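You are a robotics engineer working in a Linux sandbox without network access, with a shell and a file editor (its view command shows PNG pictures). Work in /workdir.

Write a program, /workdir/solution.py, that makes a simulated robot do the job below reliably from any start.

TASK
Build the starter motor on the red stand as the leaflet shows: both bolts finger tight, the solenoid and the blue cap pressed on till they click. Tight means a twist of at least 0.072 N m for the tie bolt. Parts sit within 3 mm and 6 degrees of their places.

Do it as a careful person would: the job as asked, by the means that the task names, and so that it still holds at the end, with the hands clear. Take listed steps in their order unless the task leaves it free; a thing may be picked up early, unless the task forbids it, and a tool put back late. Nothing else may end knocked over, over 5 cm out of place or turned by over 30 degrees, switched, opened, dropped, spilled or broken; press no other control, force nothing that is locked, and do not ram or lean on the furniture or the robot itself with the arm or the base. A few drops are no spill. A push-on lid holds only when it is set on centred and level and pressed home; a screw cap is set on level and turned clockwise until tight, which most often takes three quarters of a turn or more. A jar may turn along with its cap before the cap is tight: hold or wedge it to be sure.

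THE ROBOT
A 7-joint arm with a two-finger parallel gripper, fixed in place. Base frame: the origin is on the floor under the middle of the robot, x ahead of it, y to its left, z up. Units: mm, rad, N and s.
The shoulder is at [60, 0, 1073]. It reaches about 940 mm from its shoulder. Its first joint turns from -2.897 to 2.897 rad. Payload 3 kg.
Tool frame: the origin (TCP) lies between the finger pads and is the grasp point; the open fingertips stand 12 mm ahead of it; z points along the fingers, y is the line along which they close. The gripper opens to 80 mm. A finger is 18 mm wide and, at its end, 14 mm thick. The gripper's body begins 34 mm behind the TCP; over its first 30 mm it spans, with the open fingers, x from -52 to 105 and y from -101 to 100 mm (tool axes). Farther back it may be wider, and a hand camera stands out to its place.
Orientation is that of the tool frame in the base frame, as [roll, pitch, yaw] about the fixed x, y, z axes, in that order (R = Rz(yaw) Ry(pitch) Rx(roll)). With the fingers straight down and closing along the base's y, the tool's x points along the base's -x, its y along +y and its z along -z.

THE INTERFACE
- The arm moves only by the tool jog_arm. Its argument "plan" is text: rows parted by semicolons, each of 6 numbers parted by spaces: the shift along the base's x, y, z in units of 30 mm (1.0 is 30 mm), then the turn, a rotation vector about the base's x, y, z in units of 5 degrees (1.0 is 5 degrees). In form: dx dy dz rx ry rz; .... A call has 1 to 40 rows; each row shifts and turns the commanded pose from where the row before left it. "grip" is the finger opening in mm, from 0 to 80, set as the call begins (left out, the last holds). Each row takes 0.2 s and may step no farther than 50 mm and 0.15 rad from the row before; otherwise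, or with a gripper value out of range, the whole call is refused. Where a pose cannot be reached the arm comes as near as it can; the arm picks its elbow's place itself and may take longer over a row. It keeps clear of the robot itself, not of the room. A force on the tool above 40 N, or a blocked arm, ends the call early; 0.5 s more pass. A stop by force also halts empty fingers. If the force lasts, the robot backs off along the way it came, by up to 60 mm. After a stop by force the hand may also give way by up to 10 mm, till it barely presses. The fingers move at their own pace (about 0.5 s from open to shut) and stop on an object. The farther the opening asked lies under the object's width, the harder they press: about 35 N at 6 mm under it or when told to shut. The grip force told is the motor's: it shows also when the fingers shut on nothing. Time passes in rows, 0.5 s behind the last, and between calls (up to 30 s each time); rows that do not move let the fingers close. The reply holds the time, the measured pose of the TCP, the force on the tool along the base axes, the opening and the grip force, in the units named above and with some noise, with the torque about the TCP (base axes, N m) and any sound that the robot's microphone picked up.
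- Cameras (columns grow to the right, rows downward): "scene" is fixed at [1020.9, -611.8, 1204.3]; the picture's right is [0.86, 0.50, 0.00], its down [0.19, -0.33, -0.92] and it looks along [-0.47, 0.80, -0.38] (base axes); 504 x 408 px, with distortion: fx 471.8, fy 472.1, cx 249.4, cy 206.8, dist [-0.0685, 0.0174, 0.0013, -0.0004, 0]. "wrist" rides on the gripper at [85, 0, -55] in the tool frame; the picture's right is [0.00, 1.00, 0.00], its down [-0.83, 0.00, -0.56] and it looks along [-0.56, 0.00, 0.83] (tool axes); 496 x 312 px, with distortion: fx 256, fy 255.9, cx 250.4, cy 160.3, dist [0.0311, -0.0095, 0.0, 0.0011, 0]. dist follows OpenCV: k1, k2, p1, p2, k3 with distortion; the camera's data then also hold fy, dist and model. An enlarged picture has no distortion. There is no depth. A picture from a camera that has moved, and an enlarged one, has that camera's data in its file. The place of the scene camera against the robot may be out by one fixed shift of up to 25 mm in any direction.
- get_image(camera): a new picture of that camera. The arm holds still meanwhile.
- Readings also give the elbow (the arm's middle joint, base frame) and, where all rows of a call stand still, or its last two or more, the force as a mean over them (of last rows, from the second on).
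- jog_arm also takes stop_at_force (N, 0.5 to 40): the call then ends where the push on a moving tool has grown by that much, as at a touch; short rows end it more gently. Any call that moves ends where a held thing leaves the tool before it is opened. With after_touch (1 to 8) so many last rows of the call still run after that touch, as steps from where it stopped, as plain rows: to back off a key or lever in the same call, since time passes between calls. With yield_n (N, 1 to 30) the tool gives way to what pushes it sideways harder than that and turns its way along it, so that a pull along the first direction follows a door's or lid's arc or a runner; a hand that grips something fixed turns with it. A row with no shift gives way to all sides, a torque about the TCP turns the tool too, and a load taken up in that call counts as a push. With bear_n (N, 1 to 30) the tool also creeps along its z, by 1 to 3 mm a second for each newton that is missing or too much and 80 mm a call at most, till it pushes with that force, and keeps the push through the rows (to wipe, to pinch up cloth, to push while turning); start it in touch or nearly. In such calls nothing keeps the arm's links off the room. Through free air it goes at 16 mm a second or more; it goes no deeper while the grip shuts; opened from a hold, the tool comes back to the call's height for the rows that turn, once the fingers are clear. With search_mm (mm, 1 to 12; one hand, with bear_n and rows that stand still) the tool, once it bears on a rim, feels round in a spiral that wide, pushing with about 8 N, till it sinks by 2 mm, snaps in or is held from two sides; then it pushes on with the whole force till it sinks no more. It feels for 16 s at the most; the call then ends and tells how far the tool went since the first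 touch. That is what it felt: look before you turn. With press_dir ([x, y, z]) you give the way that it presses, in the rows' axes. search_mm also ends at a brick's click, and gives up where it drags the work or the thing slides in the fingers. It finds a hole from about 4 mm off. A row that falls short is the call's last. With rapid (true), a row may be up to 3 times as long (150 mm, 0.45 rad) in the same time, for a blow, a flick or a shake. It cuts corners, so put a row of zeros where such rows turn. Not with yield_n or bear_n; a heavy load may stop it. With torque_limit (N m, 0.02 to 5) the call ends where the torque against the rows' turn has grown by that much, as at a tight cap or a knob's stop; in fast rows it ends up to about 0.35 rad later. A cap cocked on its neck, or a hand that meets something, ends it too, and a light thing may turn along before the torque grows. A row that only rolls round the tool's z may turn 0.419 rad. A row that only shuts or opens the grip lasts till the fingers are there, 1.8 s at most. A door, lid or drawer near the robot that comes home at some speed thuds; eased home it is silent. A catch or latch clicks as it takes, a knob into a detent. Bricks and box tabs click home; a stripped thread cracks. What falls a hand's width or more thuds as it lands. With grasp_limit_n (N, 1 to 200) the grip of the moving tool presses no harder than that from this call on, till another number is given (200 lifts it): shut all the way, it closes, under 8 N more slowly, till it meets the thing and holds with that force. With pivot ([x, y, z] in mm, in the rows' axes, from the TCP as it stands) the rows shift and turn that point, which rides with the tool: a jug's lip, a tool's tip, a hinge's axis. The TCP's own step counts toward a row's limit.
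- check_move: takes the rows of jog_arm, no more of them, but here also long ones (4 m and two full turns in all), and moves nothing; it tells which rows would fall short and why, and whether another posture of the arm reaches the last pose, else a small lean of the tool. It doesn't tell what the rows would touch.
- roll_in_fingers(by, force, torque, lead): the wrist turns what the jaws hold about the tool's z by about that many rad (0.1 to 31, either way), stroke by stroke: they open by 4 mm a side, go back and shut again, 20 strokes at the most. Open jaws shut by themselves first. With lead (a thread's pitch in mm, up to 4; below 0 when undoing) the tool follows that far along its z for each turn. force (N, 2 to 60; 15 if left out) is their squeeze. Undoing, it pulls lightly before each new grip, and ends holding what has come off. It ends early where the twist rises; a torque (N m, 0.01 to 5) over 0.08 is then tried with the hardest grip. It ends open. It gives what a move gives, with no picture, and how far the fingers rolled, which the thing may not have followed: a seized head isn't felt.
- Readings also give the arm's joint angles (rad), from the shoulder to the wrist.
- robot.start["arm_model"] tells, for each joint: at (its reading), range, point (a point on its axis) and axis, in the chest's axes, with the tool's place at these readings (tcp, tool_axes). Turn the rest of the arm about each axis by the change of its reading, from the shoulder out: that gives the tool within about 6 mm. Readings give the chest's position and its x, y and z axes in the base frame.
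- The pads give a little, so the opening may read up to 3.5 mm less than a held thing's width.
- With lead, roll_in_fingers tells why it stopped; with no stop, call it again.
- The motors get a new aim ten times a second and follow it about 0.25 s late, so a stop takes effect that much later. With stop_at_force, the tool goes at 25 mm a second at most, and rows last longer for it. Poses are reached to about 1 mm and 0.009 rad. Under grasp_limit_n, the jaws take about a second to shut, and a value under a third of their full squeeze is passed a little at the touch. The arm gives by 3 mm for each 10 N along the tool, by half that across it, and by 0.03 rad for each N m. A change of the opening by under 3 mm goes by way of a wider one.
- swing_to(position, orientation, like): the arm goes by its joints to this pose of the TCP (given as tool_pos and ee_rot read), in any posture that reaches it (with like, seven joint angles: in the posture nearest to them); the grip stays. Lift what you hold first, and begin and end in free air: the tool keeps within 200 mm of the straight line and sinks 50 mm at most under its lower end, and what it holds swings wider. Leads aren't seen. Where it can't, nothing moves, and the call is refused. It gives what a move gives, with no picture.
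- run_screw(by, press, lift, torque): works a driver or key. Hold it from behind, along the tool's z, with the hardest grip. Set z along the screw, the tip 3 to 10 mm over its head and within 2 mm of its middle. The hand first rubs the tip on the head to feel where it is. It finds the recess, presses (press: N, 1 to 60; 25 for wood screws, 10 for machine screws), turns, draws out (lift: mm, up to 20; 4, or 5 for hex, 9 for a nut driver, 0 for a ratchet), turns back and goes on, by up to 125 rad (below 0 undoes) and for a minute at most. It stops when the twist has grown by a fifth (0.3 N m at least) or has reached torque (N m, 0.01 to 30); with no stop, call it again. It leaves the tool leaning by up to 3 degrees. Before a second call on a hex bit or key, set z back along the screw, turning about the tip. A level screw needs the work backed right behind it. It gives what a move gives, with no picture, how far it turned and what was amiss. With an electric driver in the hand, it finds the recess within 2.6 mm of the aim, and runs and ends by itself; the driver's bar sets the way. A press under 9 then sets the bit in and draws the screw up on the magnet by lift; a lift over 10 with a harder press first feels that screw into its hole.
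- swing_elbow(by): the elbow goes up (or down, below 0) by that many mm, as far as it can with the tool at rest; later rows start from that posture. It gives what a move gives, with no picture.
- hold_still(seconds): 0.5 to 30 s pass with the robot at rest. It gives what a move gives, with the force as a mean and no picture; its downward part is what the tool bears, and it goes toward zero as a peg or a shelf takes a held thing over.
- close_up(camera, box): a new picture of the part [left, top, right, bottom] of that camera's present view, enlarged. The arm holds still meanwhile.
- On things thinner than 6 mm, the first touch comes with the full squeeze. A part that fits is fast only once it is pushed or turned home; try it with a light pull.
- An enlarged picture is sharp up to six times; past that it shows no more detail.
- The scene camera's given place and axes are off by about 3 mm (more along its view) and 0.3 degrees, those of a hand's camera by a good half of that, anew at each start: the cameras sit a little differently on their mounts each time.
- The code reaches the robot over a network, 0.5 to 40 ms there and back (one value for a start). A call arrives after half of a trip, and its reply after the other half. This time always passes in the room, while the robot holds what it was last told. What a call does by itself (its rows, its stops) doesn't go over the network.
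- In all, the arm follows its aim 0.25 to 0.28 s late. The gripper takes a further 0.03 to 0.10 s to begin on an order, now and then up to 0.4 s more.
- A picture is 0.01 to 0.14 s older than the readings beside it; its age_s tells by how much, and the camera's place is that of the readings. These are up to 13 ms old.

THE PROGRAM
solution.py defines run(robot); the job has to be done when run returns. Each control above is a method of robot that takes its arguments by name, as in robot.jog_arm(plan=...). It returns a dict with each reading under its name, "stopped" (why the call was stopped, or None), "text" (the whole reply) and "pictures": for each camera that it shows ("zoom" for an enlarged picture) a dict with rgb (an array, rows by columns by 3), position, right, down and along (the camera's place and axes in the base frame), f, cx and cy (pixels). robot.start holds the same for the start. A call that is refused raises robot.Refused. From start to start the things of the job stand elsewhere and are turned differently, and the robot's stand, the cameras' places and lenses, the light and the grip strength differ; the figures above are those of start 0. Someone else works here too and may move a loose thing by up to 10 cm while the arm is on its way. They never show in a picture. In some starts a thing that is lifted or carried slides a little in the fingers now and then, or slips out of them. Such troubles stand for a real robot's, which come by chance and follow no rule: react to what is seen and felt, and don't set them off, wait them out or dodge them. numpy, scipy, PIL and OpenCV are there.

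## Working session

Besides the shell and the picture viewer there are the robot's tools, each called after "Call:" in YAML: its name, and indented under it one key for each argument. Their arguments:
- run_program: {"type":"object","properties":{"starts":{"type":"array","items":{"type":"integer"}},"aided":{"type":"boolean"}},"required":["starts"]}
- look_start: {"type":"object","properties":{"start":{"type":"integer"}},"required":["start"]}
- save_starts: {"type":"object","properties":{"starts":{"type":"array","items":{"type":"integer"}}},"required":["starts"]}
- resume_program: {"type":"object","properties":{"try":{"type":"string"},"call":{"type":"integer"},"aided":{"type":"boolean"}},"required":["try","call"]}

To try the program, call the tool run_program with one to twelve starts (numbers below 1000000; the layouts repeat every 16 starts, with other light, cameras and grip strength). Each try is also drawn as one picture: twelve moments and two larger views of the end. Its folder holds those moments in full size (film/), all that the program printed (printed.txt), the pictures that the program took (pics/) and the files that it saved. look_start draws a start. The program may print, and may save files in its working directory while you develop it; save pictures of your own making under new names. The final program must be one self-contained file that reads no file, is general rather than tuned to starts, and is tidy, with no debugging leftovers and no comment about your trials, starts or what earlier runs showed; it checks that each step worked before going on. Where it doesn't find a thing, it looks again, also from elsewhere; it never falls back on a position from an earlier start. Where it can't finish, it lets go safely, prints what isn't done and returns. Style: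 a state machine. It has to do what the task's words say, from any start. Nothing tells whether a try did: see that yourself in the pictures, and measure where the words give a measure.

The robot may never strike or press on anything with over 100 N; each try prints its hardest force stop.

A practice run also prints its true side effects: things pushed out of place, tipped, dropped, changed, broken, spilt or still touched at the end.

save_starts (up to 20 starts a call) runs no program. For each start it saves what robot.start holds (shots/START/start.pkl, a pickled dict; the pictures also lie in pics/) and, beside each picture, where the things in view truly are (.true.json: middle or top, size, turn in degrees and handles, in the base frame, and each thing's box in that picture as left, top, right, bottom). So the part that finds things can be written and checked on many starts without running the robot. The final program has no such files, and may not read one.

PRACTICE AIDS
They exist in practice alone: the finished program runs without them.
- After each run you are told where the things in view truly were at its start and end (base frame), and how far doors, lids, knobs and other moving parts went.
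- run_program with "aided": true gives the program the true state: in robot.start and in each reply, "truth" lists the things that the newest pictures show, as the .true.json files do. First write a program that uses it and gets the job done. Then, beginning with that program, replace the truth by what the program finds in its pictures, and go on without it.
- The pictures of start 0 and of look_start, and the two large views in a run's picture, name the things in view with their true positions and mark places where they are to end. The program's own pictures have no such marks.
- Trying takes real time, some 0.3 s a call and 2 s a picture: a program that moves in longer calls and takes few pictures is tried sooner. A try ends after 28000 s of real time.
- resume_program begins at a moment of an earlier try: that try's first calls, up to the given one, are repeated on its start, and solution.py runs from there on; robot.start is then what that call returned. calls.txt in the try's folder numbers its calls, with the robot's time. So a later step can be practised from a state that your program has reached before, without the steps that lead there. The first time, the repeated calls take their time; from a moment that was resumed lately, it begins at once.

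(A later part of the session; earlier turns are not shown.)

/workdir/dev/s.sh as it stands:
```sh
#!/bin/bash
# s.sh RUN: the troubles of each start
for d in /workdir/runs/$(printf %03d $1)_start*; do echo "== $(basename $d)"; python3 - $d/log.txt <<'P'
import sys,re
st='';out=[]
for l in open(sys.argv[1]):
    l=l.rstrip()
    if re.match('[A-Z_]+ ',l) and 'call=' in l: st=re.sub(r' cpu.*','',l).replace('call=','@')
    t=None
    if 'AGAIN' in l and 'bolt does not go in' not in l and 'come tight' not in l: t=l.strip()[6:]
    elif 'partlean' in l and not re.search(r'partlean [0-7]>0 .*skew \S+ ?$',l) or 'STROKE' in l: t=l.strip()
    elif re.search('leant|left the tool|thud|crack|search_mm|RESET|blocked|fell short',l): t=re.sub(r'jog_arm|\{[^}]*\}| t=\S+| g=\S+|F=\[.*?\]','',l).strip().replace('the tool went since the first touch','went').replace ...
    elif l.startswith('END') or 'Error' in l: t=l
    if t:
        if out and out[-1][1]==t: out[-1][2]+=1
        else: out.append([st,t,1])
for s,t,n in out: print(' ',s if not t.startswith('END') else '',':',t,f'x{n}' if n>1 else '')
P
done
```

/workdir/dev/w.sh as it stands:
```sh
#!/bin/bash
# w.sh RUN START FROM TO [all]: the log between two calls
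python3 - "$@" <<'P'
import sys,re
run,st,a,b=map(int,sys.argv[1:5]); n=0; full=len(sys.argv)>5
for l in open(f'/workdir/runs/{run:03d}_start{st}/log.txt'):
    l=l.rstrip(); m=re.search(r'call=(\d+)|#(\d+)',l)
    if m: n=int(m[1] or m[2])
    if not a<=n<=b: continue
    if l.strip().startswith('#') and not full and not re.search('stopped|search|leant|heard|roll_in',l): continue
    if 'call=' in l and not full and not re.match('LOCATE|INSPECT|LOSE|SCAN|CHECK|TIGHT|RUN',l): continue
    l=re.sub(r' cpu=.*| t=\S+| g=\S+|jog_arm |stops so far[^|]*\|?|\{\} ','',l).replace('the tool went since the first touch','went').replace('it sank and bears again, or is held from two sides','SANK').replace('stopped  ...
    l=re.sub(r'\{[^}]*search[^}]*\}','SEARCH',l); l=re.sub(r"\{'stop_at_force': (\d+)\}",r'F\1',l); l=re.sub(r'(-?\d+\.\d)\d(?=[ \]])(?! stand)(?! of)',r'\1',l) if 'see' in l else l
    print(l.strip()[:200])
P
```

Call:
run_program:
  starts: [178,179,180,181,182,183,184,185,186,187]

```text
start 178: the program ran to its end; ended at 1576 s after 580 calls; force stops 0; side effects: none; picture: runs/047_start178/film.png
truly, at the start (base frame, mm): pinion drive middle [318.0, 823.0, 770.0], turned 123.0 degrees; planet carrier middle [321.0, 536.0, 772.0], turned -86.0 degrees; planet gear middle [183.0, 550.0, 746.0], turned -83.0 degrees; planet gear middle [421.0, 622.0, 746.0], turned 137.0 degrees; ring gear middle [745.0, 205.0, 762.0], turned -45.0 degrees; bearing disc middle [559.0, 244.0, 746.0], turned -137.0 degrees; rewound armature middle [300.0, 752.0, 822.0], turned -45.0 degrees; field yoke middle [501.0, 653.0, 774.0], turned 109.0 degrees; brush ring middle [722.0, 481.0, 748.0], turned -54.0 degrees; rear bracket middle [594.0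, 328.0, 754.0], turned -133.0 degrees; solenoid core middle [562.0, 558.0, 768.0], turned -165.0 degrees; return spring middle [339.0, 654.0, 802.0], turned -41.0 degrees; tie bolt middle [340.0, 714.0, 818.0], turned -45.0 degrees; tie bolt middle [374.0, 680.0, 818.0], turned -45.0 degrees; solenoid can middle [686.0, 270.0, 781.0], turned -129.0 degrees; dust cap middle [641.0, 493.0, 747.0], turned 20.0 degrees
truly, at the end (base frame, mm): ring gear middle [456.0, 505.0, 834.0], turned 15.0 degrees; field yoke middle [455.0, 505.0, 886.0], turned 34.0 degrees; rear bracket middle [456.0, 505.0, 934.0], turned -45.0 degrees; tie bolt middle [430.0, 479.0, 875.0], turned -32.0 degrees; tie bolt middle [482.0, 532.0, 875.0], turned -34.0 degrees; solenoid can middle [496.0, 466.0, 853.0], turned -45.0 degrees; dust cap middle [456.0, 505.0, 946.0], turned -40.0 degrees; leaflet middle [725.0, 715.0, 873.0], turned -43.0 degrees
The starter motor is built.

start 179: the program ran to its end; ended at 1480 s after 577 calls; force stops 0; side effects: none; picture: runs/047_start179/film.png
truly, at the start (base frame, mm): pinion drive middle [481.0, 631.0, 770.0], turned 116.0 degrees; planet carrier middle [353.0, 402.0, 772.0], turned 96.0 degrees; planet gear middle [288.0, 515.0, 746.0], turned 59.0 degrees; planet gear middle [344.0, 480.0, 746.0], turned -13.0 degrees; planet gear middle [238.0, 531.0, 746.0], turned 47.0 degrees; ring gear middle [459.0, 328.0, 762.0], turned 19.0 degrees; bearing disc middle [787.0, 332.0, 746.0], turned 79.0 degrees; rewound armature middle [335.0, 717.0, 822.0], turned -45.0 degrees; field yoke middle [705.0, 411.0, 774.0], turned 107.0 degrees; brush ring middle [723.0, 36.0, 748.0], turned 132.0 degrees;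 rear bracket middle [585.0, 573.0, 754.0], turned -86.0 degrees; solenoid core middle [563.0, 309.0, 768.0], turned -146.0 degrees; return spring middle [368.0, 642.0, 802.0], turned -33.0 degrees; tie bolt middle [376.0, 679.0, 818.0], turned -45.0 degrees; tie bolt middle [410.0, 645.0, 818.0], turned -45.0 degrees; solenoid can middle [688.0, 152.0, 781.0], turned 114.0 degrees
truly, at the end (base frame, mm): ring gear middle [491.0, 470.0, 834.0], turned 64.0 degrees; field yoke middle [491.0, 471.0, 886.0], turned 77.0 degrees; rear bracket middle [492.0, 471.0, 934.0], turned -45.0 degrees; tie bolt middle [465.0, 444.0, 875.0], turned -19.0 degrees; tie bolt middle [518.0, 496.0, 875.0], turned -56.0 degrees; solenoid can middle [531.0, 431.0, 853.0], turned 135.0 degrees; dust cap middle [492.0, 471.0, 945.0], turned 150.0 degrees; leaflet middle [749.0, 684.0, 873.0], turned -41.0 degrees
The starter motor is built.

start 180: the program ran to its end; ended at 1504 s after 571 calls; force stops 0; side effects: none; picture: runs/047_start180/film.png
truly, at the start (base frame, mm): pinion drive middle [279.0, 438.0, 770.0], turned 33.0 degrees; planet carrier middle [109.0, 668.0, 772.0], turned -124.0 degrees; planet gear middle [192.0, 336.0, 746.0], turned 162.0 degrees; planet gear middle [457.0, 586.0, 746.0], turned 75.0 degrees; planet gear middle [242.0, 394.0, 746.0], turned 163.0 degrees; ring gear middle [555.0, 389.0, 762.0], turned 144.0 degrees; bearing disc middle [485.0, 235.0, 746.0], turned 152.0 degrees; rewound armature middle [229.0, 682.0, 822.0], turned -45.0 degrees; field yoke middle [519.0, 477.0, 774.0], turned -45.0 degrees; brush ring middle [626.0, 46.0, 748.0], turned 52.0 degrees; rear bracket middle [320.0, 257.0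, 754.0], turned -49.0 degrees; solenoid core middle [522.0, 309.0, 768.0], turned 20.0 degrees; tie bolt middle [303.0, 610.0, 818.0], turned -45.0 degrees; solenoid can middle [516.0, 112.0, 781.0], turned -178.0 degrees; dust cap middle [654.0, 183.0, 747.0], turned -26.0 degrees
truly, at the end (base frame, mm): ring gear middle [385.0, 435.0, 834.0], turned 99.0 degrees; field yoke middle [385.0, 435.0, 886.0], turned -30.0 degrees; rear bracket middle [385.0, 435.0, 934.0], turned -45.0 degrees; tie bolt middle [359.0, 409.0, 875.0], turned -34.0 degrees; tie bolt middle [412.0, 461.0, 875.0], turned -47.0 degrees; solenoid can middle [425.0, 395.0, 853.0], turned 134.0 degrees; dust cap middle [385.0, 435.0, 946.0], turned 20.0 degrees; leaflet middle [652.0, 616.0, 873.0], turned -48.0 degrees
truly, parts that move: tool box lid turns from 0 (shut) to 105 (open) degrees: -0 at the start, -0 to -0 on the way, -0 at the end
The starter motor is built.

start 181: the program ran to its end; ended at 1728 s after 655 calls; force stops 0; side effects: none; picture: runs/047_start181/film.png
truly, at the start (base frame, mm): pinion drive middle [492.0, 548.0, 770.0], turned -24.0 degrees; planet carrier middle [424.0, 611.0, 772.0], turned -52.0 degrees; planet gear middle [201.0, 415.0, 746.0], turned 132.0 degrees; planet gear middle [205.0, 520.0, 746.0], turned -41.0 degrees; ring gear middle [296.0, 314.0, 762.0], turned 138.0 degrees; bearing disc middle [540.0, 34.0, 746.0], turned 113.0 degrees; rewound armature middle [264.0, 646.0, 822.0], turned -45.0 degrees; field yoke middle [810.0, 342.0, 774.0], turned -63.0 degrees; brush ring middle [786.0, 146.0, 748.0], turned -16.0 degrees; rear bracket middle [551.0, 271.0, 754.0], turned 137.0 degrees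; solenoid core middle [418.0, 244.0, 768.0], turned 153.0 degrees; tie bolt middle [305.0, 608.0, 818.0], turned -45.0 degrees; tie bolt middle [339.0, 574.0, 818.0], turned -45.0 degrees; solenoid can middle [656.0, 43.0, 781.0], turned 100.0 degrees; dust cap middle [462.0, 104.0, 747.0], turned 38.0 degrees
truly, at the end (base frame, mm): ring gear middle [421.0, 399.0, 834.0], turned 138.0 degrees; field yoke middle [421.0, 400.0, 886.0], turned -33.0 degrees; rear bracket middle [421.0, 399.0, 934.0], turned 135.0 degrees; tie bolt middle [395.0, 373.0, 875.0], turned -34.0 degrees; tie bolt middle [447.0, 426.0, 875.0], turned -33.0 degrees; solenoid can middle [460.0, 360.0, 853.0], turned 135.0 degrees; dust cap middle [421.0, 400.0, 946.0], turned 84.0 degrees; leaflet middle [660.0, 591.0, 873.0], turned -46.0 degrees
truly, parts that move: tool box lid turns from 0 (shut) to 105 (open) degrees: -0 at the start, -0 to -0 on the way, -0 at the end
The starter motor is built.

start 182: the program ran to its end; ended at 1662 s after 631 calls; force stops 0; side effects: none; picture: runs/047_start182/film.png
truly, at the start (base frame, mm): pinion drive middle [629.0, 257.0, 770.0], turned 146.0 degrees; planet carrier middle [651.0, -198.0, 772.0], turned -148.0 degrees; planet gear middle [569.0, 251.0, 746.0], turned -93.0 degrees; planet gear middle [553.0, -158.0, 746.0], turned 93.0 degrees; planet gear middle [834.0, -20.0, 746.0], turned -6.0 degrees; ring gear middle [511.0, -398.0, 762.0], turned 23.0 degrees; bearing disc middle [696.0, -530.0, 746.0], turned 164.0 degrees; rewound armature middle [744.0, 220.0, 822.0], turned -90.0 degrees; field yoke middle [766.0, -228.0, 774.0], turned 38.0 degrees; brush ring middle [706.0, -362.0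, 748.0], turned -149.0 degrees; rear bracket middle [823.0, -437.0, 754.0], turned 166.0 degrees; solenoid core middle [559.0, -217.0, 768.0], turned 17.0 degrees; return spring middle [705.0, 120.0, 802.0], turned -82.0 degrees; tie bolt middle [746.0, 164.0, 818.0], turned -90.0 degrees; tie bolt middle [746.0, 116.0, 818.0], turned -90.0 degrees; solenoid can middle [610.0, -522.0, 781.0], turned 53.0 degrees
truly, at the end (base frame, mm): ring gear middle [680.0, -65.0, 834.0], turned 98.0 degrees; field yoke middle [680.0, -66.0, 886.0], turned 98.0 degrees; rear bracket middle [680.0, -65.0, 934.0], turned -91.0 degrees; tie bolt middle [643.0, -65.0, 875.0], turned -95.0 degrees; tie bolt middle [717.0, -65.0, 875.0], turned -105.0 degrees; solenoid can middle [680.0, -121.0, 853.0], turned 89.0 degrees; dust cap middle [680.0, -65.0, 946.0], turned -90.0 degrees; leaflet middle [981.0, -106.0, 873.0], turned -83.0 degrees
The starter motor is built.

start 183: the program ran to its end; ended at 1698 s after 622 calls; force stops 0; side effects: none; picture: runs/047_start183/film.png
truly, at the start (base frame, mm): pinion drive middle [182.0, 517.0, 770.0], turned -2.0 degrees; planet carrier middle [413.0, 752.0, 772.0], turned 170.0 degrees; planet gear middle [168.0, 611.0, 746.0], turned 85.0 degrees; planet gear middle [556.0, 629.0, 746.0], turned 163.0 degrees; planet gear middle [337.0, 599.0, 746.0], turned -46.0 degrees; ring gear middle [537.0, 334.0, 762.0], turned 3.0 degrees; bearing disc middle [649.0, 256.0, 746.0], turned -95.0 degrees; rewound armature middle [264.0, 788.0, 822.0], turned -45.0 degrees; field yoke middle [398.0, 409.0, 774.0], turned 38.0 degrees; brush ring middle [288.0, 555.0, 748.0], turned -137.0 degrees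; rear bracket middle [604.0, 151.0, 754.0], turned -119.0 degrees; solenoid core middle [793.0, 238.0, 768.0], turned 65.0 degrees; return spring middle [293.0, 716.0, 802.0], turned -40.0 degrees; tie bolt middle [305.0, 750.0, 818.0], turned -45.0 degrees; tie bolt middle [339.0, 716.0, 818.0], turned -45.0 degrees; solenoid can middle [677.0, 438.0, 781.0], turned -170.0 degrees
truly, at the end (base frame, mm): ring gear middle [421.0, 541.0, 834.0], turned 62.0 degrees; field yoke middle [420.0, 541.0, 886.0], turned 37.0 degrees; rear bracket middle [421.0, 541.0, 934.0], turned -45.0 degrees; tie bolt middle [395.0, 515.0, 875.0], turned -73.0 degrees; tie bolt middle [447.0, 567.0, 875.0], turned -121.0 degrees; solenoid can middle [460.0, 501.0, 853.0], turned -43.0 degrees; dust cap middle [421.0, 541.0, 945.0], turned -133.0 degrees; leaflet middle [643.0, 742.0, 873.0], turned -45.0 degrees
The starter motor is built.

start 184: the program ran to its end; ended at 1536 s after 583 calls; force stops 0; side effects: none; picture: runs/047_start184/film.png
truly, at the start (base frame, mm): pinion drive middle [142.0, 587.0, 770.0], turned -55.0 degrees; planet carrier middle [191.0, 519.0, 772.0], turned -180.0 degrees; planet gear middle [27.0, 607.0, 746.0], turned 88.0 degrees; planet gear middle [80.0, 610.0, 746.0], turned 119.0 degrees; ring gear middle [264.0, 429.0, 762.0], turned -102.0 degrees; bearing disc middle [532.0, 404.0, 746.0], turned 50.0 degrees; rewound armature middle [229.0, 752.0, 822.0], turned -45.0 degrees; field yoke middle [640.0, 422.0, 774.0], turned 35.0 degrees; brush ring middle [612.0, 192.0, 748.0], turned -175.0 degrees; rear bracket middle [480.0, 593.0, 754.0], turned -179.0 degrees; solenoid core middle [534.0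, 225.0, 768.0], turned 92.0 degrees; return spring middle [255.0, 681.0, 802.0], turned -53.0 degrees; tie bolt middle [270.0, 714.0, 818.0], turned -45.0 degrees; tie bolt middle [303.0, 680.0, 818.0], turned -45.0 degrees; solenoid can middle [697.0, 319.0, 781.0], turned 108.0 degrees; dust cap middle [578.0, 325.0, 747.0], turned -167.0 degrees
truly, at the end (base frame, mm): ring gear middle [385.0, 505.0, 834.0], turned -72.0 degrees; field yoke middle [385.0, 505.0, 886.0], turned 61.0 degrees; rear bracket middle [386.0, 505.0, 934.0], turned -45.0 degrees; tie bolt middle [359.0, 479.0, 875.0], turned -34.0 degrees; tie bolt middle [412.0, 532.0, 875.0], turned -40.0 degrees; solenoid can middle [425.0, 466.0, 853.0], turned 136.0 degrees; dust cap middle [386.0, 505.0, 946.0], turned -167.0 degrees; leaflet middle [625.0, 716.0, 873.0], turned -48.0 degrees
The starter motor is built.

start 185: the program ran to its end; ended at 1626 s after 625 calls; force stops 0; side effects: none; picture: runs/047_start185/film.png
truly, at the start (base frame, mm): pinion drive middle [334.0, 663.0, 770.0], turned 30.0 degrees; planet carrier middle [150.0, 523.0, 772.0], turned 136.0 degrees; planet gear middle [332.0, 440.0, 746.0], turned 142.0 degrees; planet gear middle [68.0, 709.0, 746.0], turned -57.0 degrees; planet gear middle [475.0, 657.0, 746.0], turned 54.0 degrees; ring gear middle [578.0, 362.0, 762.0], turned 66.0 degrees; bearing disc middle [325.0, 269.0, 746.0], turned 6.0 degrees; rewound armature middle [194.0, 788.0, 822.0], turned -45.0 degrees; field yoke middle [699.0, 147.0, 774.0], turned -178.0 degrees; brush ring middle [576.0, 507.0, 748.0], turned -156.0 degrees; rear bracket middle [216.0, 454.0, 754.0], turned 97.0 degrees;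 solenoid core middle [496.0, 151.0, 768.0], turned 29.0 degrees; tie bolt middle [234.0, 750.0, 818.0], turned -45.0 degrees; tie bolt middle [268.0, 716.0, 818.0], turned -45.0 degrees; solenoid can middle [419.0, 395.0, 781.0], turned 49.0 degrees; dust cap middle [363.0, 341.0, 747.0], turned 15.0 degrees
truly, at the end (base frame, mm): ring gear middle [350.0, 541.0, 834.0], turned 125.0 degrees; field yoke middle [350.0, 541.0, 886.0], turned -132.0 degrees; rear bracket middle [349.0, 541.0, 934.0], turned 135.0 degrees; tie bolt middle [324.0, 515.0, 875.0], turned -18.0 degrees; tie bolt middle [376.0, 567.0, 875.0], turned -54.0 degrees; solenoid can middle [390.0, 501.0, 853.0], turned -45.0 degrees; dust cap middle [349.0, 541.0, 945.0], turned 15.0 degrees; leaflet middle [602.0, 736.0, 873.0], turned -47.0 degrees
The starter motor is built.

start 186: the program ran to its end; ended at 1565 s after 586 calls; force stops 0; side effects: none; picture: runs/047_start186/film.png
truly, at the start (base frame, mm): pinion drive middle [348.0, 301.0, 770.0], turned -41.0 degrees; planet carrier middle [502.0, 611.0, 772.0], turned -169.0 degrees; planet gear middle [252.0, 460.0, 746.0], turned 68.0 degrees; planet gear middle [406.0, 682.0, 746.0], turned 161.0 degrees; planet gear middle [255.0, 539.0, 746.0], turned 22.0 degrees; ring gear middle [702.0, 55.0, 762.0], turned -136.0 degrees; bearing disc middle [481.0, 219.0, 746.0], turned 175.0 degrees; rewound armature middle [300.0, 682.0, 822.0], turned -45.0 degrees; field yoke middle [645.0, 336.0, 774.0], turned 138.0 degrees; brush ring middle [638.0, 191.0, 748.0], turned -103.0 degrees; rear bracket middle [586.0, 481.0, 754.0], turned -6.0 degrees; solenoid core middle [599.0, 96.0, 768.0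], turned 12.0 degrees; return spring middle [345.0, 594.0, 802.0], turned -39.0 degrees; tie bolt middle [340.0, 643.0, 818.0], turned -45.0 degrees; tie bolt middle [374.0, 610.0, 818.0], turned -45.0 degrees; solenoid can middle [797.0, 312.0, 781.0], turned -91.0 degrees
truly, at the end (base frame, mm): ring gear middle [456.0, 435.0, 834.0], turned -43.0 degrees; field yoke middle [456.0, 434.0, 886.0], turned 137.0 degrees; rear bracket middle [456.0, 435.0, 934.0], turned 135.0 degrees; tie bolt middle [430.0, 409.0, 875.0], turned -30.0 degrees; tie bolt middle [482.0, 461.0, 875.0], turned -56.0 degrees; solenoid can middle [496.0, 395.0, 853.0], turned -46.0 degrees; dust cap middle [456.0, 435.0, 946.0], turned -16.0 degrees; leaflet middle [701.0, 628.0, 873.0], turned -48.0 degrees
The starter motor is built.

start 187: the program ran to its end; ended at 1850 s after 676 calls; force stops 0; side effects: none; picture: runs/047_start187/film.png
truly, at the start (base frame, mm): pinion drive middle [56.0, 635.0, 770.0], turned 44.0 degrees; planet carrier middle [422.0, 609.0, 772.0], turned 130.0 degrees; planet gear middle [-8.0, 761.0, 746.0], turned -7.0 degrees; planet gear middle [396.0, 547.0, 746.0], turned 138.0 degrees; planet gear middle [287.0, 292.0, 746.0], turned -179.0 degrees; ring gear middle [388.0, 176.0, 762.0], turned -83.0 degrees; bearing disc middle [184.0, 415.0, 746.0], turned 96.0 degrees; rewound armature middle [158.0, 752.0, 822.0], turned -45.0 degrees; field yoke middle [249.0, 581.0, 774.0], turned 91.0 degrees; brush ring middle [572.0, 161.0, 748.0], turned 169.0 degrees; rear bracket middle [418.0, 340.0, 754.0], turned -119.0 degrees; solenoid core middle [652.0, 297.0, 768.0], turned -6.0 degrees; return spring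 middle [188.0, 650.0, 802.0], turned -33.0 degrees; tie bolt middle [199.0, 714.0, 818.0], turned -45.0 degrees; tie bolt middle [233.0, 680.0, 818.0], turned -45.0 degrees; solenoid can middle [475.0, 514.0, 781.0], turned 104.0 degrees
truly, at the end (base frame, mm): ring gear middle [315.0, 505.0, 834.0], turned -83.0 degrees; field yoke middle [315.0, 505.0, 886.0], turned 106.0 degrees; rear bracket middle [315.0, 505.0, 934.0], turned 135.0 degrees; tie bolt middle [289.0, 479.0, 875.0], turned -40.0 degrees; tie bolt middle [341.0, 532.0, 875.0], turned -21.0 degrees; solenoid can middle [354.0, 466.0, 853.0], turned 135.0 degrees; dust cap middle [315.0, 505.0, 945.0], turned -17.0 degrees; leaflet middle [566.0, 684.0, 873.0], turned -47.0 degrees
The starter motor is built.
```

```bash
cd /workdir; dev/s.sh 47 | cut -c1-220
```

```text
== 047_start178
  LOSE field yoke @262 : the part was lost 
   : END left=0 call=580 cpu=211 real=1395 
== 047_start179
   : END left=0 call=577 cpu=161 real=1310 
== 047_start180
  INSERT planet gear @163 : #171  4  p=[367.6, 438.2, 852.7]  w=16.3 went: [-4.0, -0.4, -11.3] | stopped in row 4: SANK; RESET 
   : END left=0 call=571 cpu=169 real=1318 
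== 047_start181
  APPROACH planet gear @178 : armature cost 28.9 tilt 0 lean 1>0 partlean 1>0 w24 z90 open 38.0 skew 0,0 PARK 
  PRESS solenoid can @593 : the part does not click 
   : END left=0 call=655 cpu=247 real=1484 
== 047_start182
  CARRY planet gear @123 : #124  24  p=[669.0, -33.2, 878.6]  w=0.0 stopped in row 23: the held thing left the tool; RESET 
  LOSE planet gear @124 : the part was lost 
  INSPECT solenoid can @568 : the part does not sit right 
   : END left=0 call=631 cpu=190 real=1398 
== 047_start183
  APPROACH pinion drive @80 : the part was not where it had been seen 
  LOSE pinion drive @85 : the part was lost 
   : END left=0 call=622 cpu=223 real=1773 
== 047_start184
  APPROACH field yoke @259 : the part was not where it had been seen 
  LOSE field yoke @264 : the part was lost 
   : END left=0 call=583 cpu=198 real=1335 
== 047_start185
  APPROACH bearing disc @218 : the part was not where it had been seen 
  LOSE bearing disc @223 : the part was lost 
  INSPECT solenoid can @568 : the part does not sit right 
   : END left=0 call=625 cpu=202 real=1436 
== 047_start186
  INSERT planet gear @184 : #190  4  p=[460.2, 423.5, 856.5]  w=16.2 went: [-0.7, 1.9, -11.2] | stopped in row 4: SANK; RESET 
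  INSERT field yoke @276 : #282  4  p=[456.1, 433.6, 928.5]  w=58.9 went: [1.3, 0.6, -0.8] 
   : END left=0 call=586 cpu=169 real=1436 
== 047_start187
  APPROACH planet carrier @104 : the part was not where it had been seen 
  LOSE planet carrier @109 : the part was lost 
  APPROACH planet carrier @137 : planet carrier cost 48.1 tilt 155 lean 25>60 partlean 180>95 w12 z-9 open 26.0 skew 0,0 PARK 
  LOSE planet carrier @155 : the part was lost 
  APPROACH planet carrier @166 : planet carrier cost 46.4 tilt 80 lean 9>8 partlean 71>72 w12 z13 open 26.0 skew 0,0 PARK 
  LOSE planet carrier @179 : the part was lost 
  APPROACH planet carrier @189 : planet carrier cost 15.9 tilt 60 lean 11>60 partlean 71>0 w42 z57 open 56.0 skew 0,0 
   : END left=0 call=676 cpu=307 real=1636 
```

View /workdir/runs/047_start187/film.png

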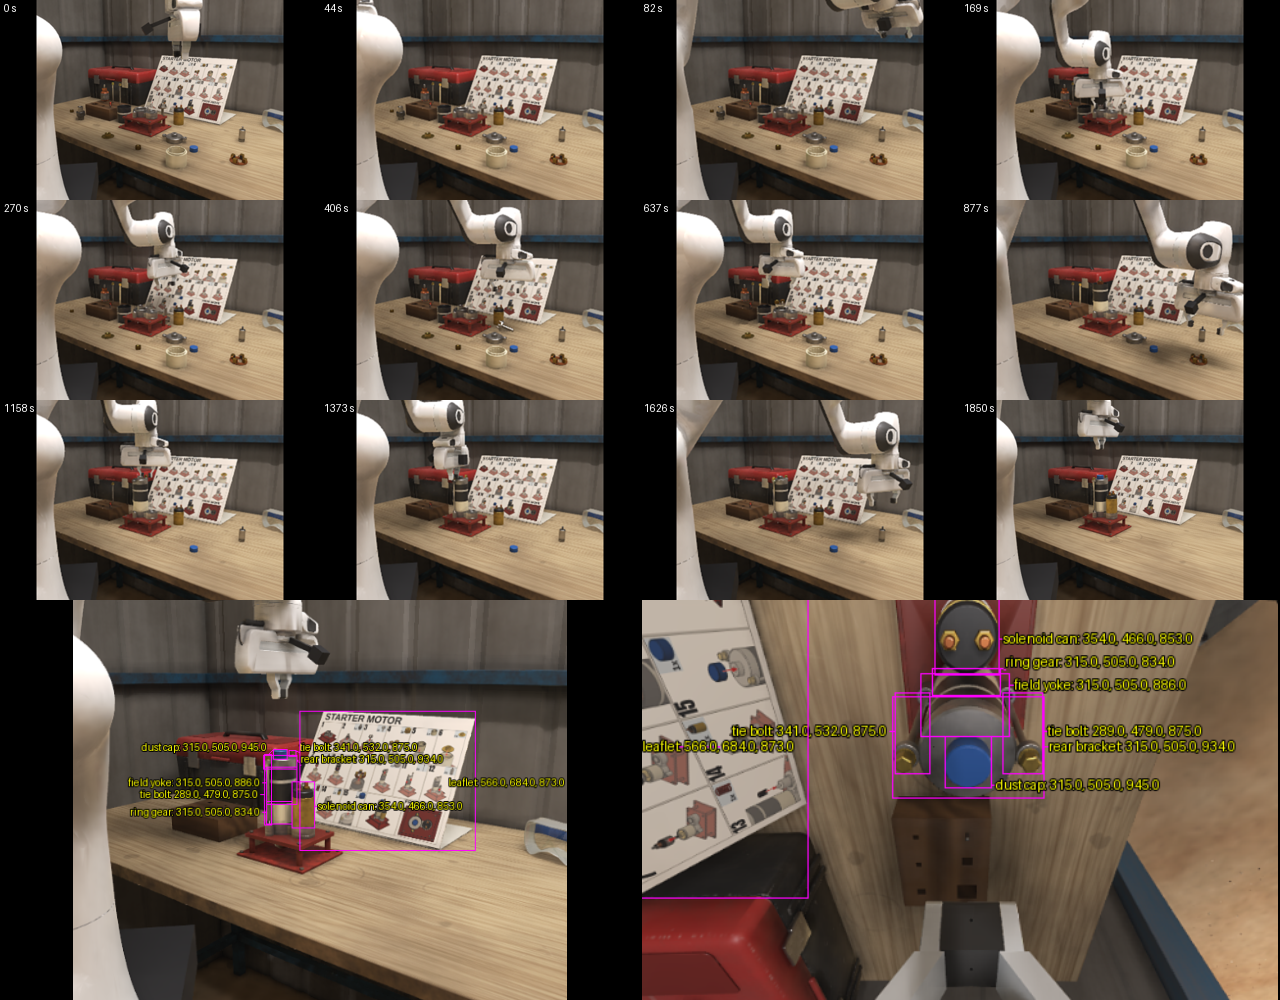

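```bash
cd /workdir; dev/w.sh 47 181 565 630 | cut -c1-170; echo; dev/w.sh 47 182 545 605 | cut -c1-170; echo; dev/w.sh 47 185 545 600 | cut -c1-170
```

```text
INSPECT return spring call=568
see [99, 100] 0.69 stand[56.0 0.5 98.3 0.0 0.0 137.3]
LOCATE solenoid can call=572
see [101] 0.77 stand[418.6 -86.6 0.0 -0.0 -0.0 144.6]
solenoid can cost 11.3 tilt 40 lean 40>40 partlean 0>0 w44 z52 open 58.0 skew 0,0
see [102] 0.50 stand[418.7 -86.5 -0.1 -0.0 -0.0 144.8]
CHECK_GRIP solenoid can call=584
see [103] 0.78 stand[56.3 0.7 127.1 -0.1 0.0 -179.8] grip[1.8 -0.1 0.7 0.0 0.0 -0.0]
see [103] 0.78 stand[56.3 0.7 127.1 -0.1 0.0 -179.8] grip[1.8 -0.1 0.7 0.0 0.0 -0.0]
INSPECT solenoid can call=589
see [104, 105] 0.71 stand[55.7 -0.3 71.9 -0.0 -0.0 179.9]
#596 20 F4 p=[461.5, 360.9, 910.4] F=[-0.5, 0.2, 1.2] w=0.1 row 8: TOUCH
#597 8 t=1605.2 p=[461.8, 360.6, 909.1] F=[-2.8, -1.0, 17.0] w=0.1 heard: snap
#598 9 t=1607.5 p=[460.2, 359.5, 927.8] F=[0.6, -0.7, 0.3] w=0.1 heard: pop
AGAIN the part does not click
LOCATE solenoid can call=598
see [106] 0.73 stand[56.3 -0.0 71.9 -0.0 -0.0 179.7]
see [106] 0.73 stand[56.1 -0.1 71.9 0.1 -0.3 179.6]
solenoid can cost 11.3 tilt 40 lean 40>40 partlean 0>0 w44 z52 open 58.0 skew 0,0
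see [107] 0.57 stand[56.0 0.0 71.8 -0.0 -0.4 179.4]
#609 2 {'grip': 0.0} p=[461.1, 358.9, 863.8] F=[-0.1, 0.6, -0.9] w=44.0 heard: snap
#610 12 t=1632.0 p=[459.9, 358.6, 913.1] F=[-0.4, 0.1, -3.5] w=44.0 heard: pop
CHECK_GRIP solenoid can call=613
see [108] 0.83 stand[56.0 0.1 127.0 -0.0 -0.2 179.9] grip[0.8 0.0 0.4 0.0 -0.1 -0.0]
see [108] 0.83 stand[56.0 0.1 127.0 -0.0 -0.2 179.9] grip[0.8 0.0 0.4 0.0 -0.1 -0.0]
INSPECT solenoid can call=621
see [109, 110] 0.71 stand[56.1 0.5 71.9 -0.0 -0.0 -179.8]
#628 20 F4 p=[461.9, 360.3, 910.2] F=[-0.8, 0.1, 0.6] w=0.0 row 7: TOUCH
#629 8 t=1671.2 p=[462.4, 360.0, 908.8] F=[-4.6, -1.5, 19.0] w=0.0 heard: snap
LOCATE blue cap call=630

#547 19 F8 p=[681.0, -122.6, 861.3] F=[-0.6, 0.6, 1.5] w=10.9 row 18: TOUCH
INSPECT return spring call=549
see [104, 105] 0.63 stand[56.8 0.0 98.0 -0.0 0.0 167.0]
LOCATE solenoid can call=553
see [106] 0.75 stand[457.5 -70.3 0.0 -0.0 -0.0 143.0]
solenoid can cost 11.8 tilt 35 lean 35>35 partlean 0>0 w44 z52 open 58.0 skew 0,0
see [107] 0.51 stand[457.5 -70.2 -0.1 -0.0 -0.0 142.8]
CHECK_GRIP solenoid can call=562
see [108] 0.62 stand[56.1 0.1 125.4 0.0 0.1 -179.8] grip[0.6 0.8 0.5 0.0 0.1 -0.0]
see [108] 0.62 stand[56.1 0.1 125.4 0.0 0.1 -179.8] grip[0.6 0.8 0.5 0.0 0.1 -0.0]
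INSPECT solenoid can call=568
see [109, 110] 0.67 stand[55.1 -0.0 71.8 0.2 0.3 -3.8]
AGAIN the part does not sit right
LOCATE solenoid can call=572
see [111] 0.70 stand[55.1 0.1 71.8 0.2 0.3 -3.6]
see [111] 0.68 stand[53.9 -0.4 71.9 -0.2 1.0 -3.3]
solenoid can cost 11.7 tilt 40 lean 41>40 partlean 1>0 w44 z52 open 58.0 skew 0,0
see [112] 0.60 stand[53.8 -0.4 71.8 -0.2 1.1 -2.9]
CHECK_GRIP solenoid can call=586
see [113] 0.74 stand[55.6 -0.5 128.1 -0.2 -0.3 0.0] grip[-1.9 0.5 -2.0 -0.1 0.2 0.0]
see [113] 0.74 stand[55.6 -0.5 128.1 -0.2 -0.3 0.0] grip[-1.9 0.5 -2.0 -0.1 0.2 0.0]
INSPECT solenoid can call=594
see [114, 115] 0.67 stand[55.6 -0.2 71.7 0.0 0.1 -0.7]
#601 20 F4 p=[679.5, -121.6, 910.3] F=[0.4, 0.1, 0.7] w=0.0 row 7: TOUCH
#602 8 t=1601.0 p=[679.1, -122.0, 908.9] F=[-4.0, 1.0, 13.9] w=0.0 heard: snap
LOCATE blue cap call=603
see [116] 0.79 stand[246.7 -190.6 0.0 0.0 -0.0 -0.0]

INSPECT return spring call=549
see [105, 106] 0.70 stand[56.3 0.1 98.8 0.0 0.0 163.4]
LOCATE solenoid can call=553
see [107] 0.75 stand[152.2 -54.5 0.0 -0.0 0.0 -86.3]
solenoid can cost 25.9 tilt 40 lean 40>40 partlean 0>0 w44 z52 open 58.0 skew 6,0
see [108] 0.45 stand[152.0 -54.3 -0.1 -0.0 0.0 -85.7]
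CHECK_GRIP solenoid can call=563
see [109] 0.68 stand[54.6 -0.7 127.5 -0.0 -0.1 179.9] grip[0.6 1.4 2.8 -0.0 -0.1 0.1]
see [109] 0.68 stand[54.6 -0.7 127.5 -0.0 -0.1 179.9] grip[0.6 1.4 2.8 -0.0 -0.1 0.1]
INSPECT solenoid can call=568
see [110, 111] 0.68 stand[55.7 -0.0 72.0 -0.0 -0.1 -174.9]
AGAIN the part does not sit right
LOCATE solenoid can call=572
see [112] 0.75 stand[55.4 0.1 72.0 -0.0 -0.1 -174.9]
see [112] 0.74 stand[55.4 0.3 72.0 -0.1 -0.1 -175.0]
solenoid can cost 10.8 tilt 40 lean 40>40 partlean 0>0 w44 z52 open 58.0 skew 0,0
see [113] 0.62 stand[55.4 0.2 72.0 -0.1 -0.1 -174.9]
CHECK_GRIP solenoid can call=583
see [114] 0.83 stand[56.0 0.6 127.5 -0.0 -0.0 -179.8] grip[-1.0 -0.1 -1.2 0.0 -0.2 -0.0]
see [114] 0.83 stand[56.0 0.6 127.5 -0.0 -0.0 -179.8] grip[-1.0 -0.1 -1.2 0.0 -0.2 -0.0]
INSPECT solenoid can call=588
see [115, 116] 0.71 stand[55.7 0.4 71.9 0.0 -0.1 -179.2]
#595 20 F4 p=[389.4, 502.7, 909.9] F=[0.4, 1.1, 0.0] w=0.0 heard: snap | row 8: TOUCH
LOCATE blue cap call=596
see [117] 0.80 stand[150.5 -132.5 0.0 0.0 0.0 -0.0]
blue cap cost 6.2 tilt 10 lean 10>10 partlean 0>0 w27 z15 open 41.0 skew 0,0
see [118] 0.81 stand[150.5 -132.4 0.1 0.0 0.0 -0.0]
```

```bash
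cd /workdir; for f in runs/0[34]*/log.txt; do if grep -q "heard:.*pop" $f; then echo "== $f"; awk '/^[A-Z]+.*call=/{st=$1" "$2" "$3} /heard:.*(pop|snap)/{match($0,/heard: [a-z ,;]*/); printf "  %s %s %s\n",$1,st,substr($0,RSTART,RLENGTH)}' $f; fi; done | head -70; grep -n "sounds" src/*.py
```

```text
== runs/030_start66/log.txt
  #726 TAKE solenoid can heard: snap
  #727 TAKE solenoid can heard: pop
  #826 RELEASE blue cap heard: snap
== runs/030_start79/log.txt
  #730 TAKE solenoid can heard: snap
  #731 TAKE solenoid can heard: pop
  #757 RELEASE blue cap heard: snap
== runs/031_start94/log.txt
  #573 PRESS solenoid can heard: snap 
  #575 PRESS solenoid can heard: pop
  #586 TAKE solenoid can heard: snap
  #587 TAKE solenoid can heard: pop
  #602 PRESS solenoid can heard: snap
  #627 PRESS blue cap heard: snap 
== runs/034_start97/log.txt
  #685 PRESS solenoid can heard: snap
  #686 PRESS solenoid can heard: pop
  #695 TAKE solenoid can heard: snap
  #696 TAKE solenoid can heard: pop
  #713 PRESS solenoid can heard: snap
  #732 RELEASE blue cap heard: snap
== runs/047_start181/log.txt
  #597 PRESS solenoid can heard: snap
  #598 PRESS solenoid can heard: pop
  #609 TAKE solenoid can heard: snap
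  #610 TAKE solenoid can heard: pop
  #629 PRESS solenoid can heard: snap
  #653 PRESS blue cap heard: snap 
src/d_arm.py:116:        self.aim, self.samples, self.sounds = None, 0, ''
src/d_arm.py:125:        self.sounds += f' {reply.get("heard") or ""}'.rstrip()
src/g_job.py:136:        heard = self.arm.sounds.split('pop')[-1]    # with a pop, a catch comes undone
src/g_job.py:642:        self.arm.sounds, self.upset = '', False
```

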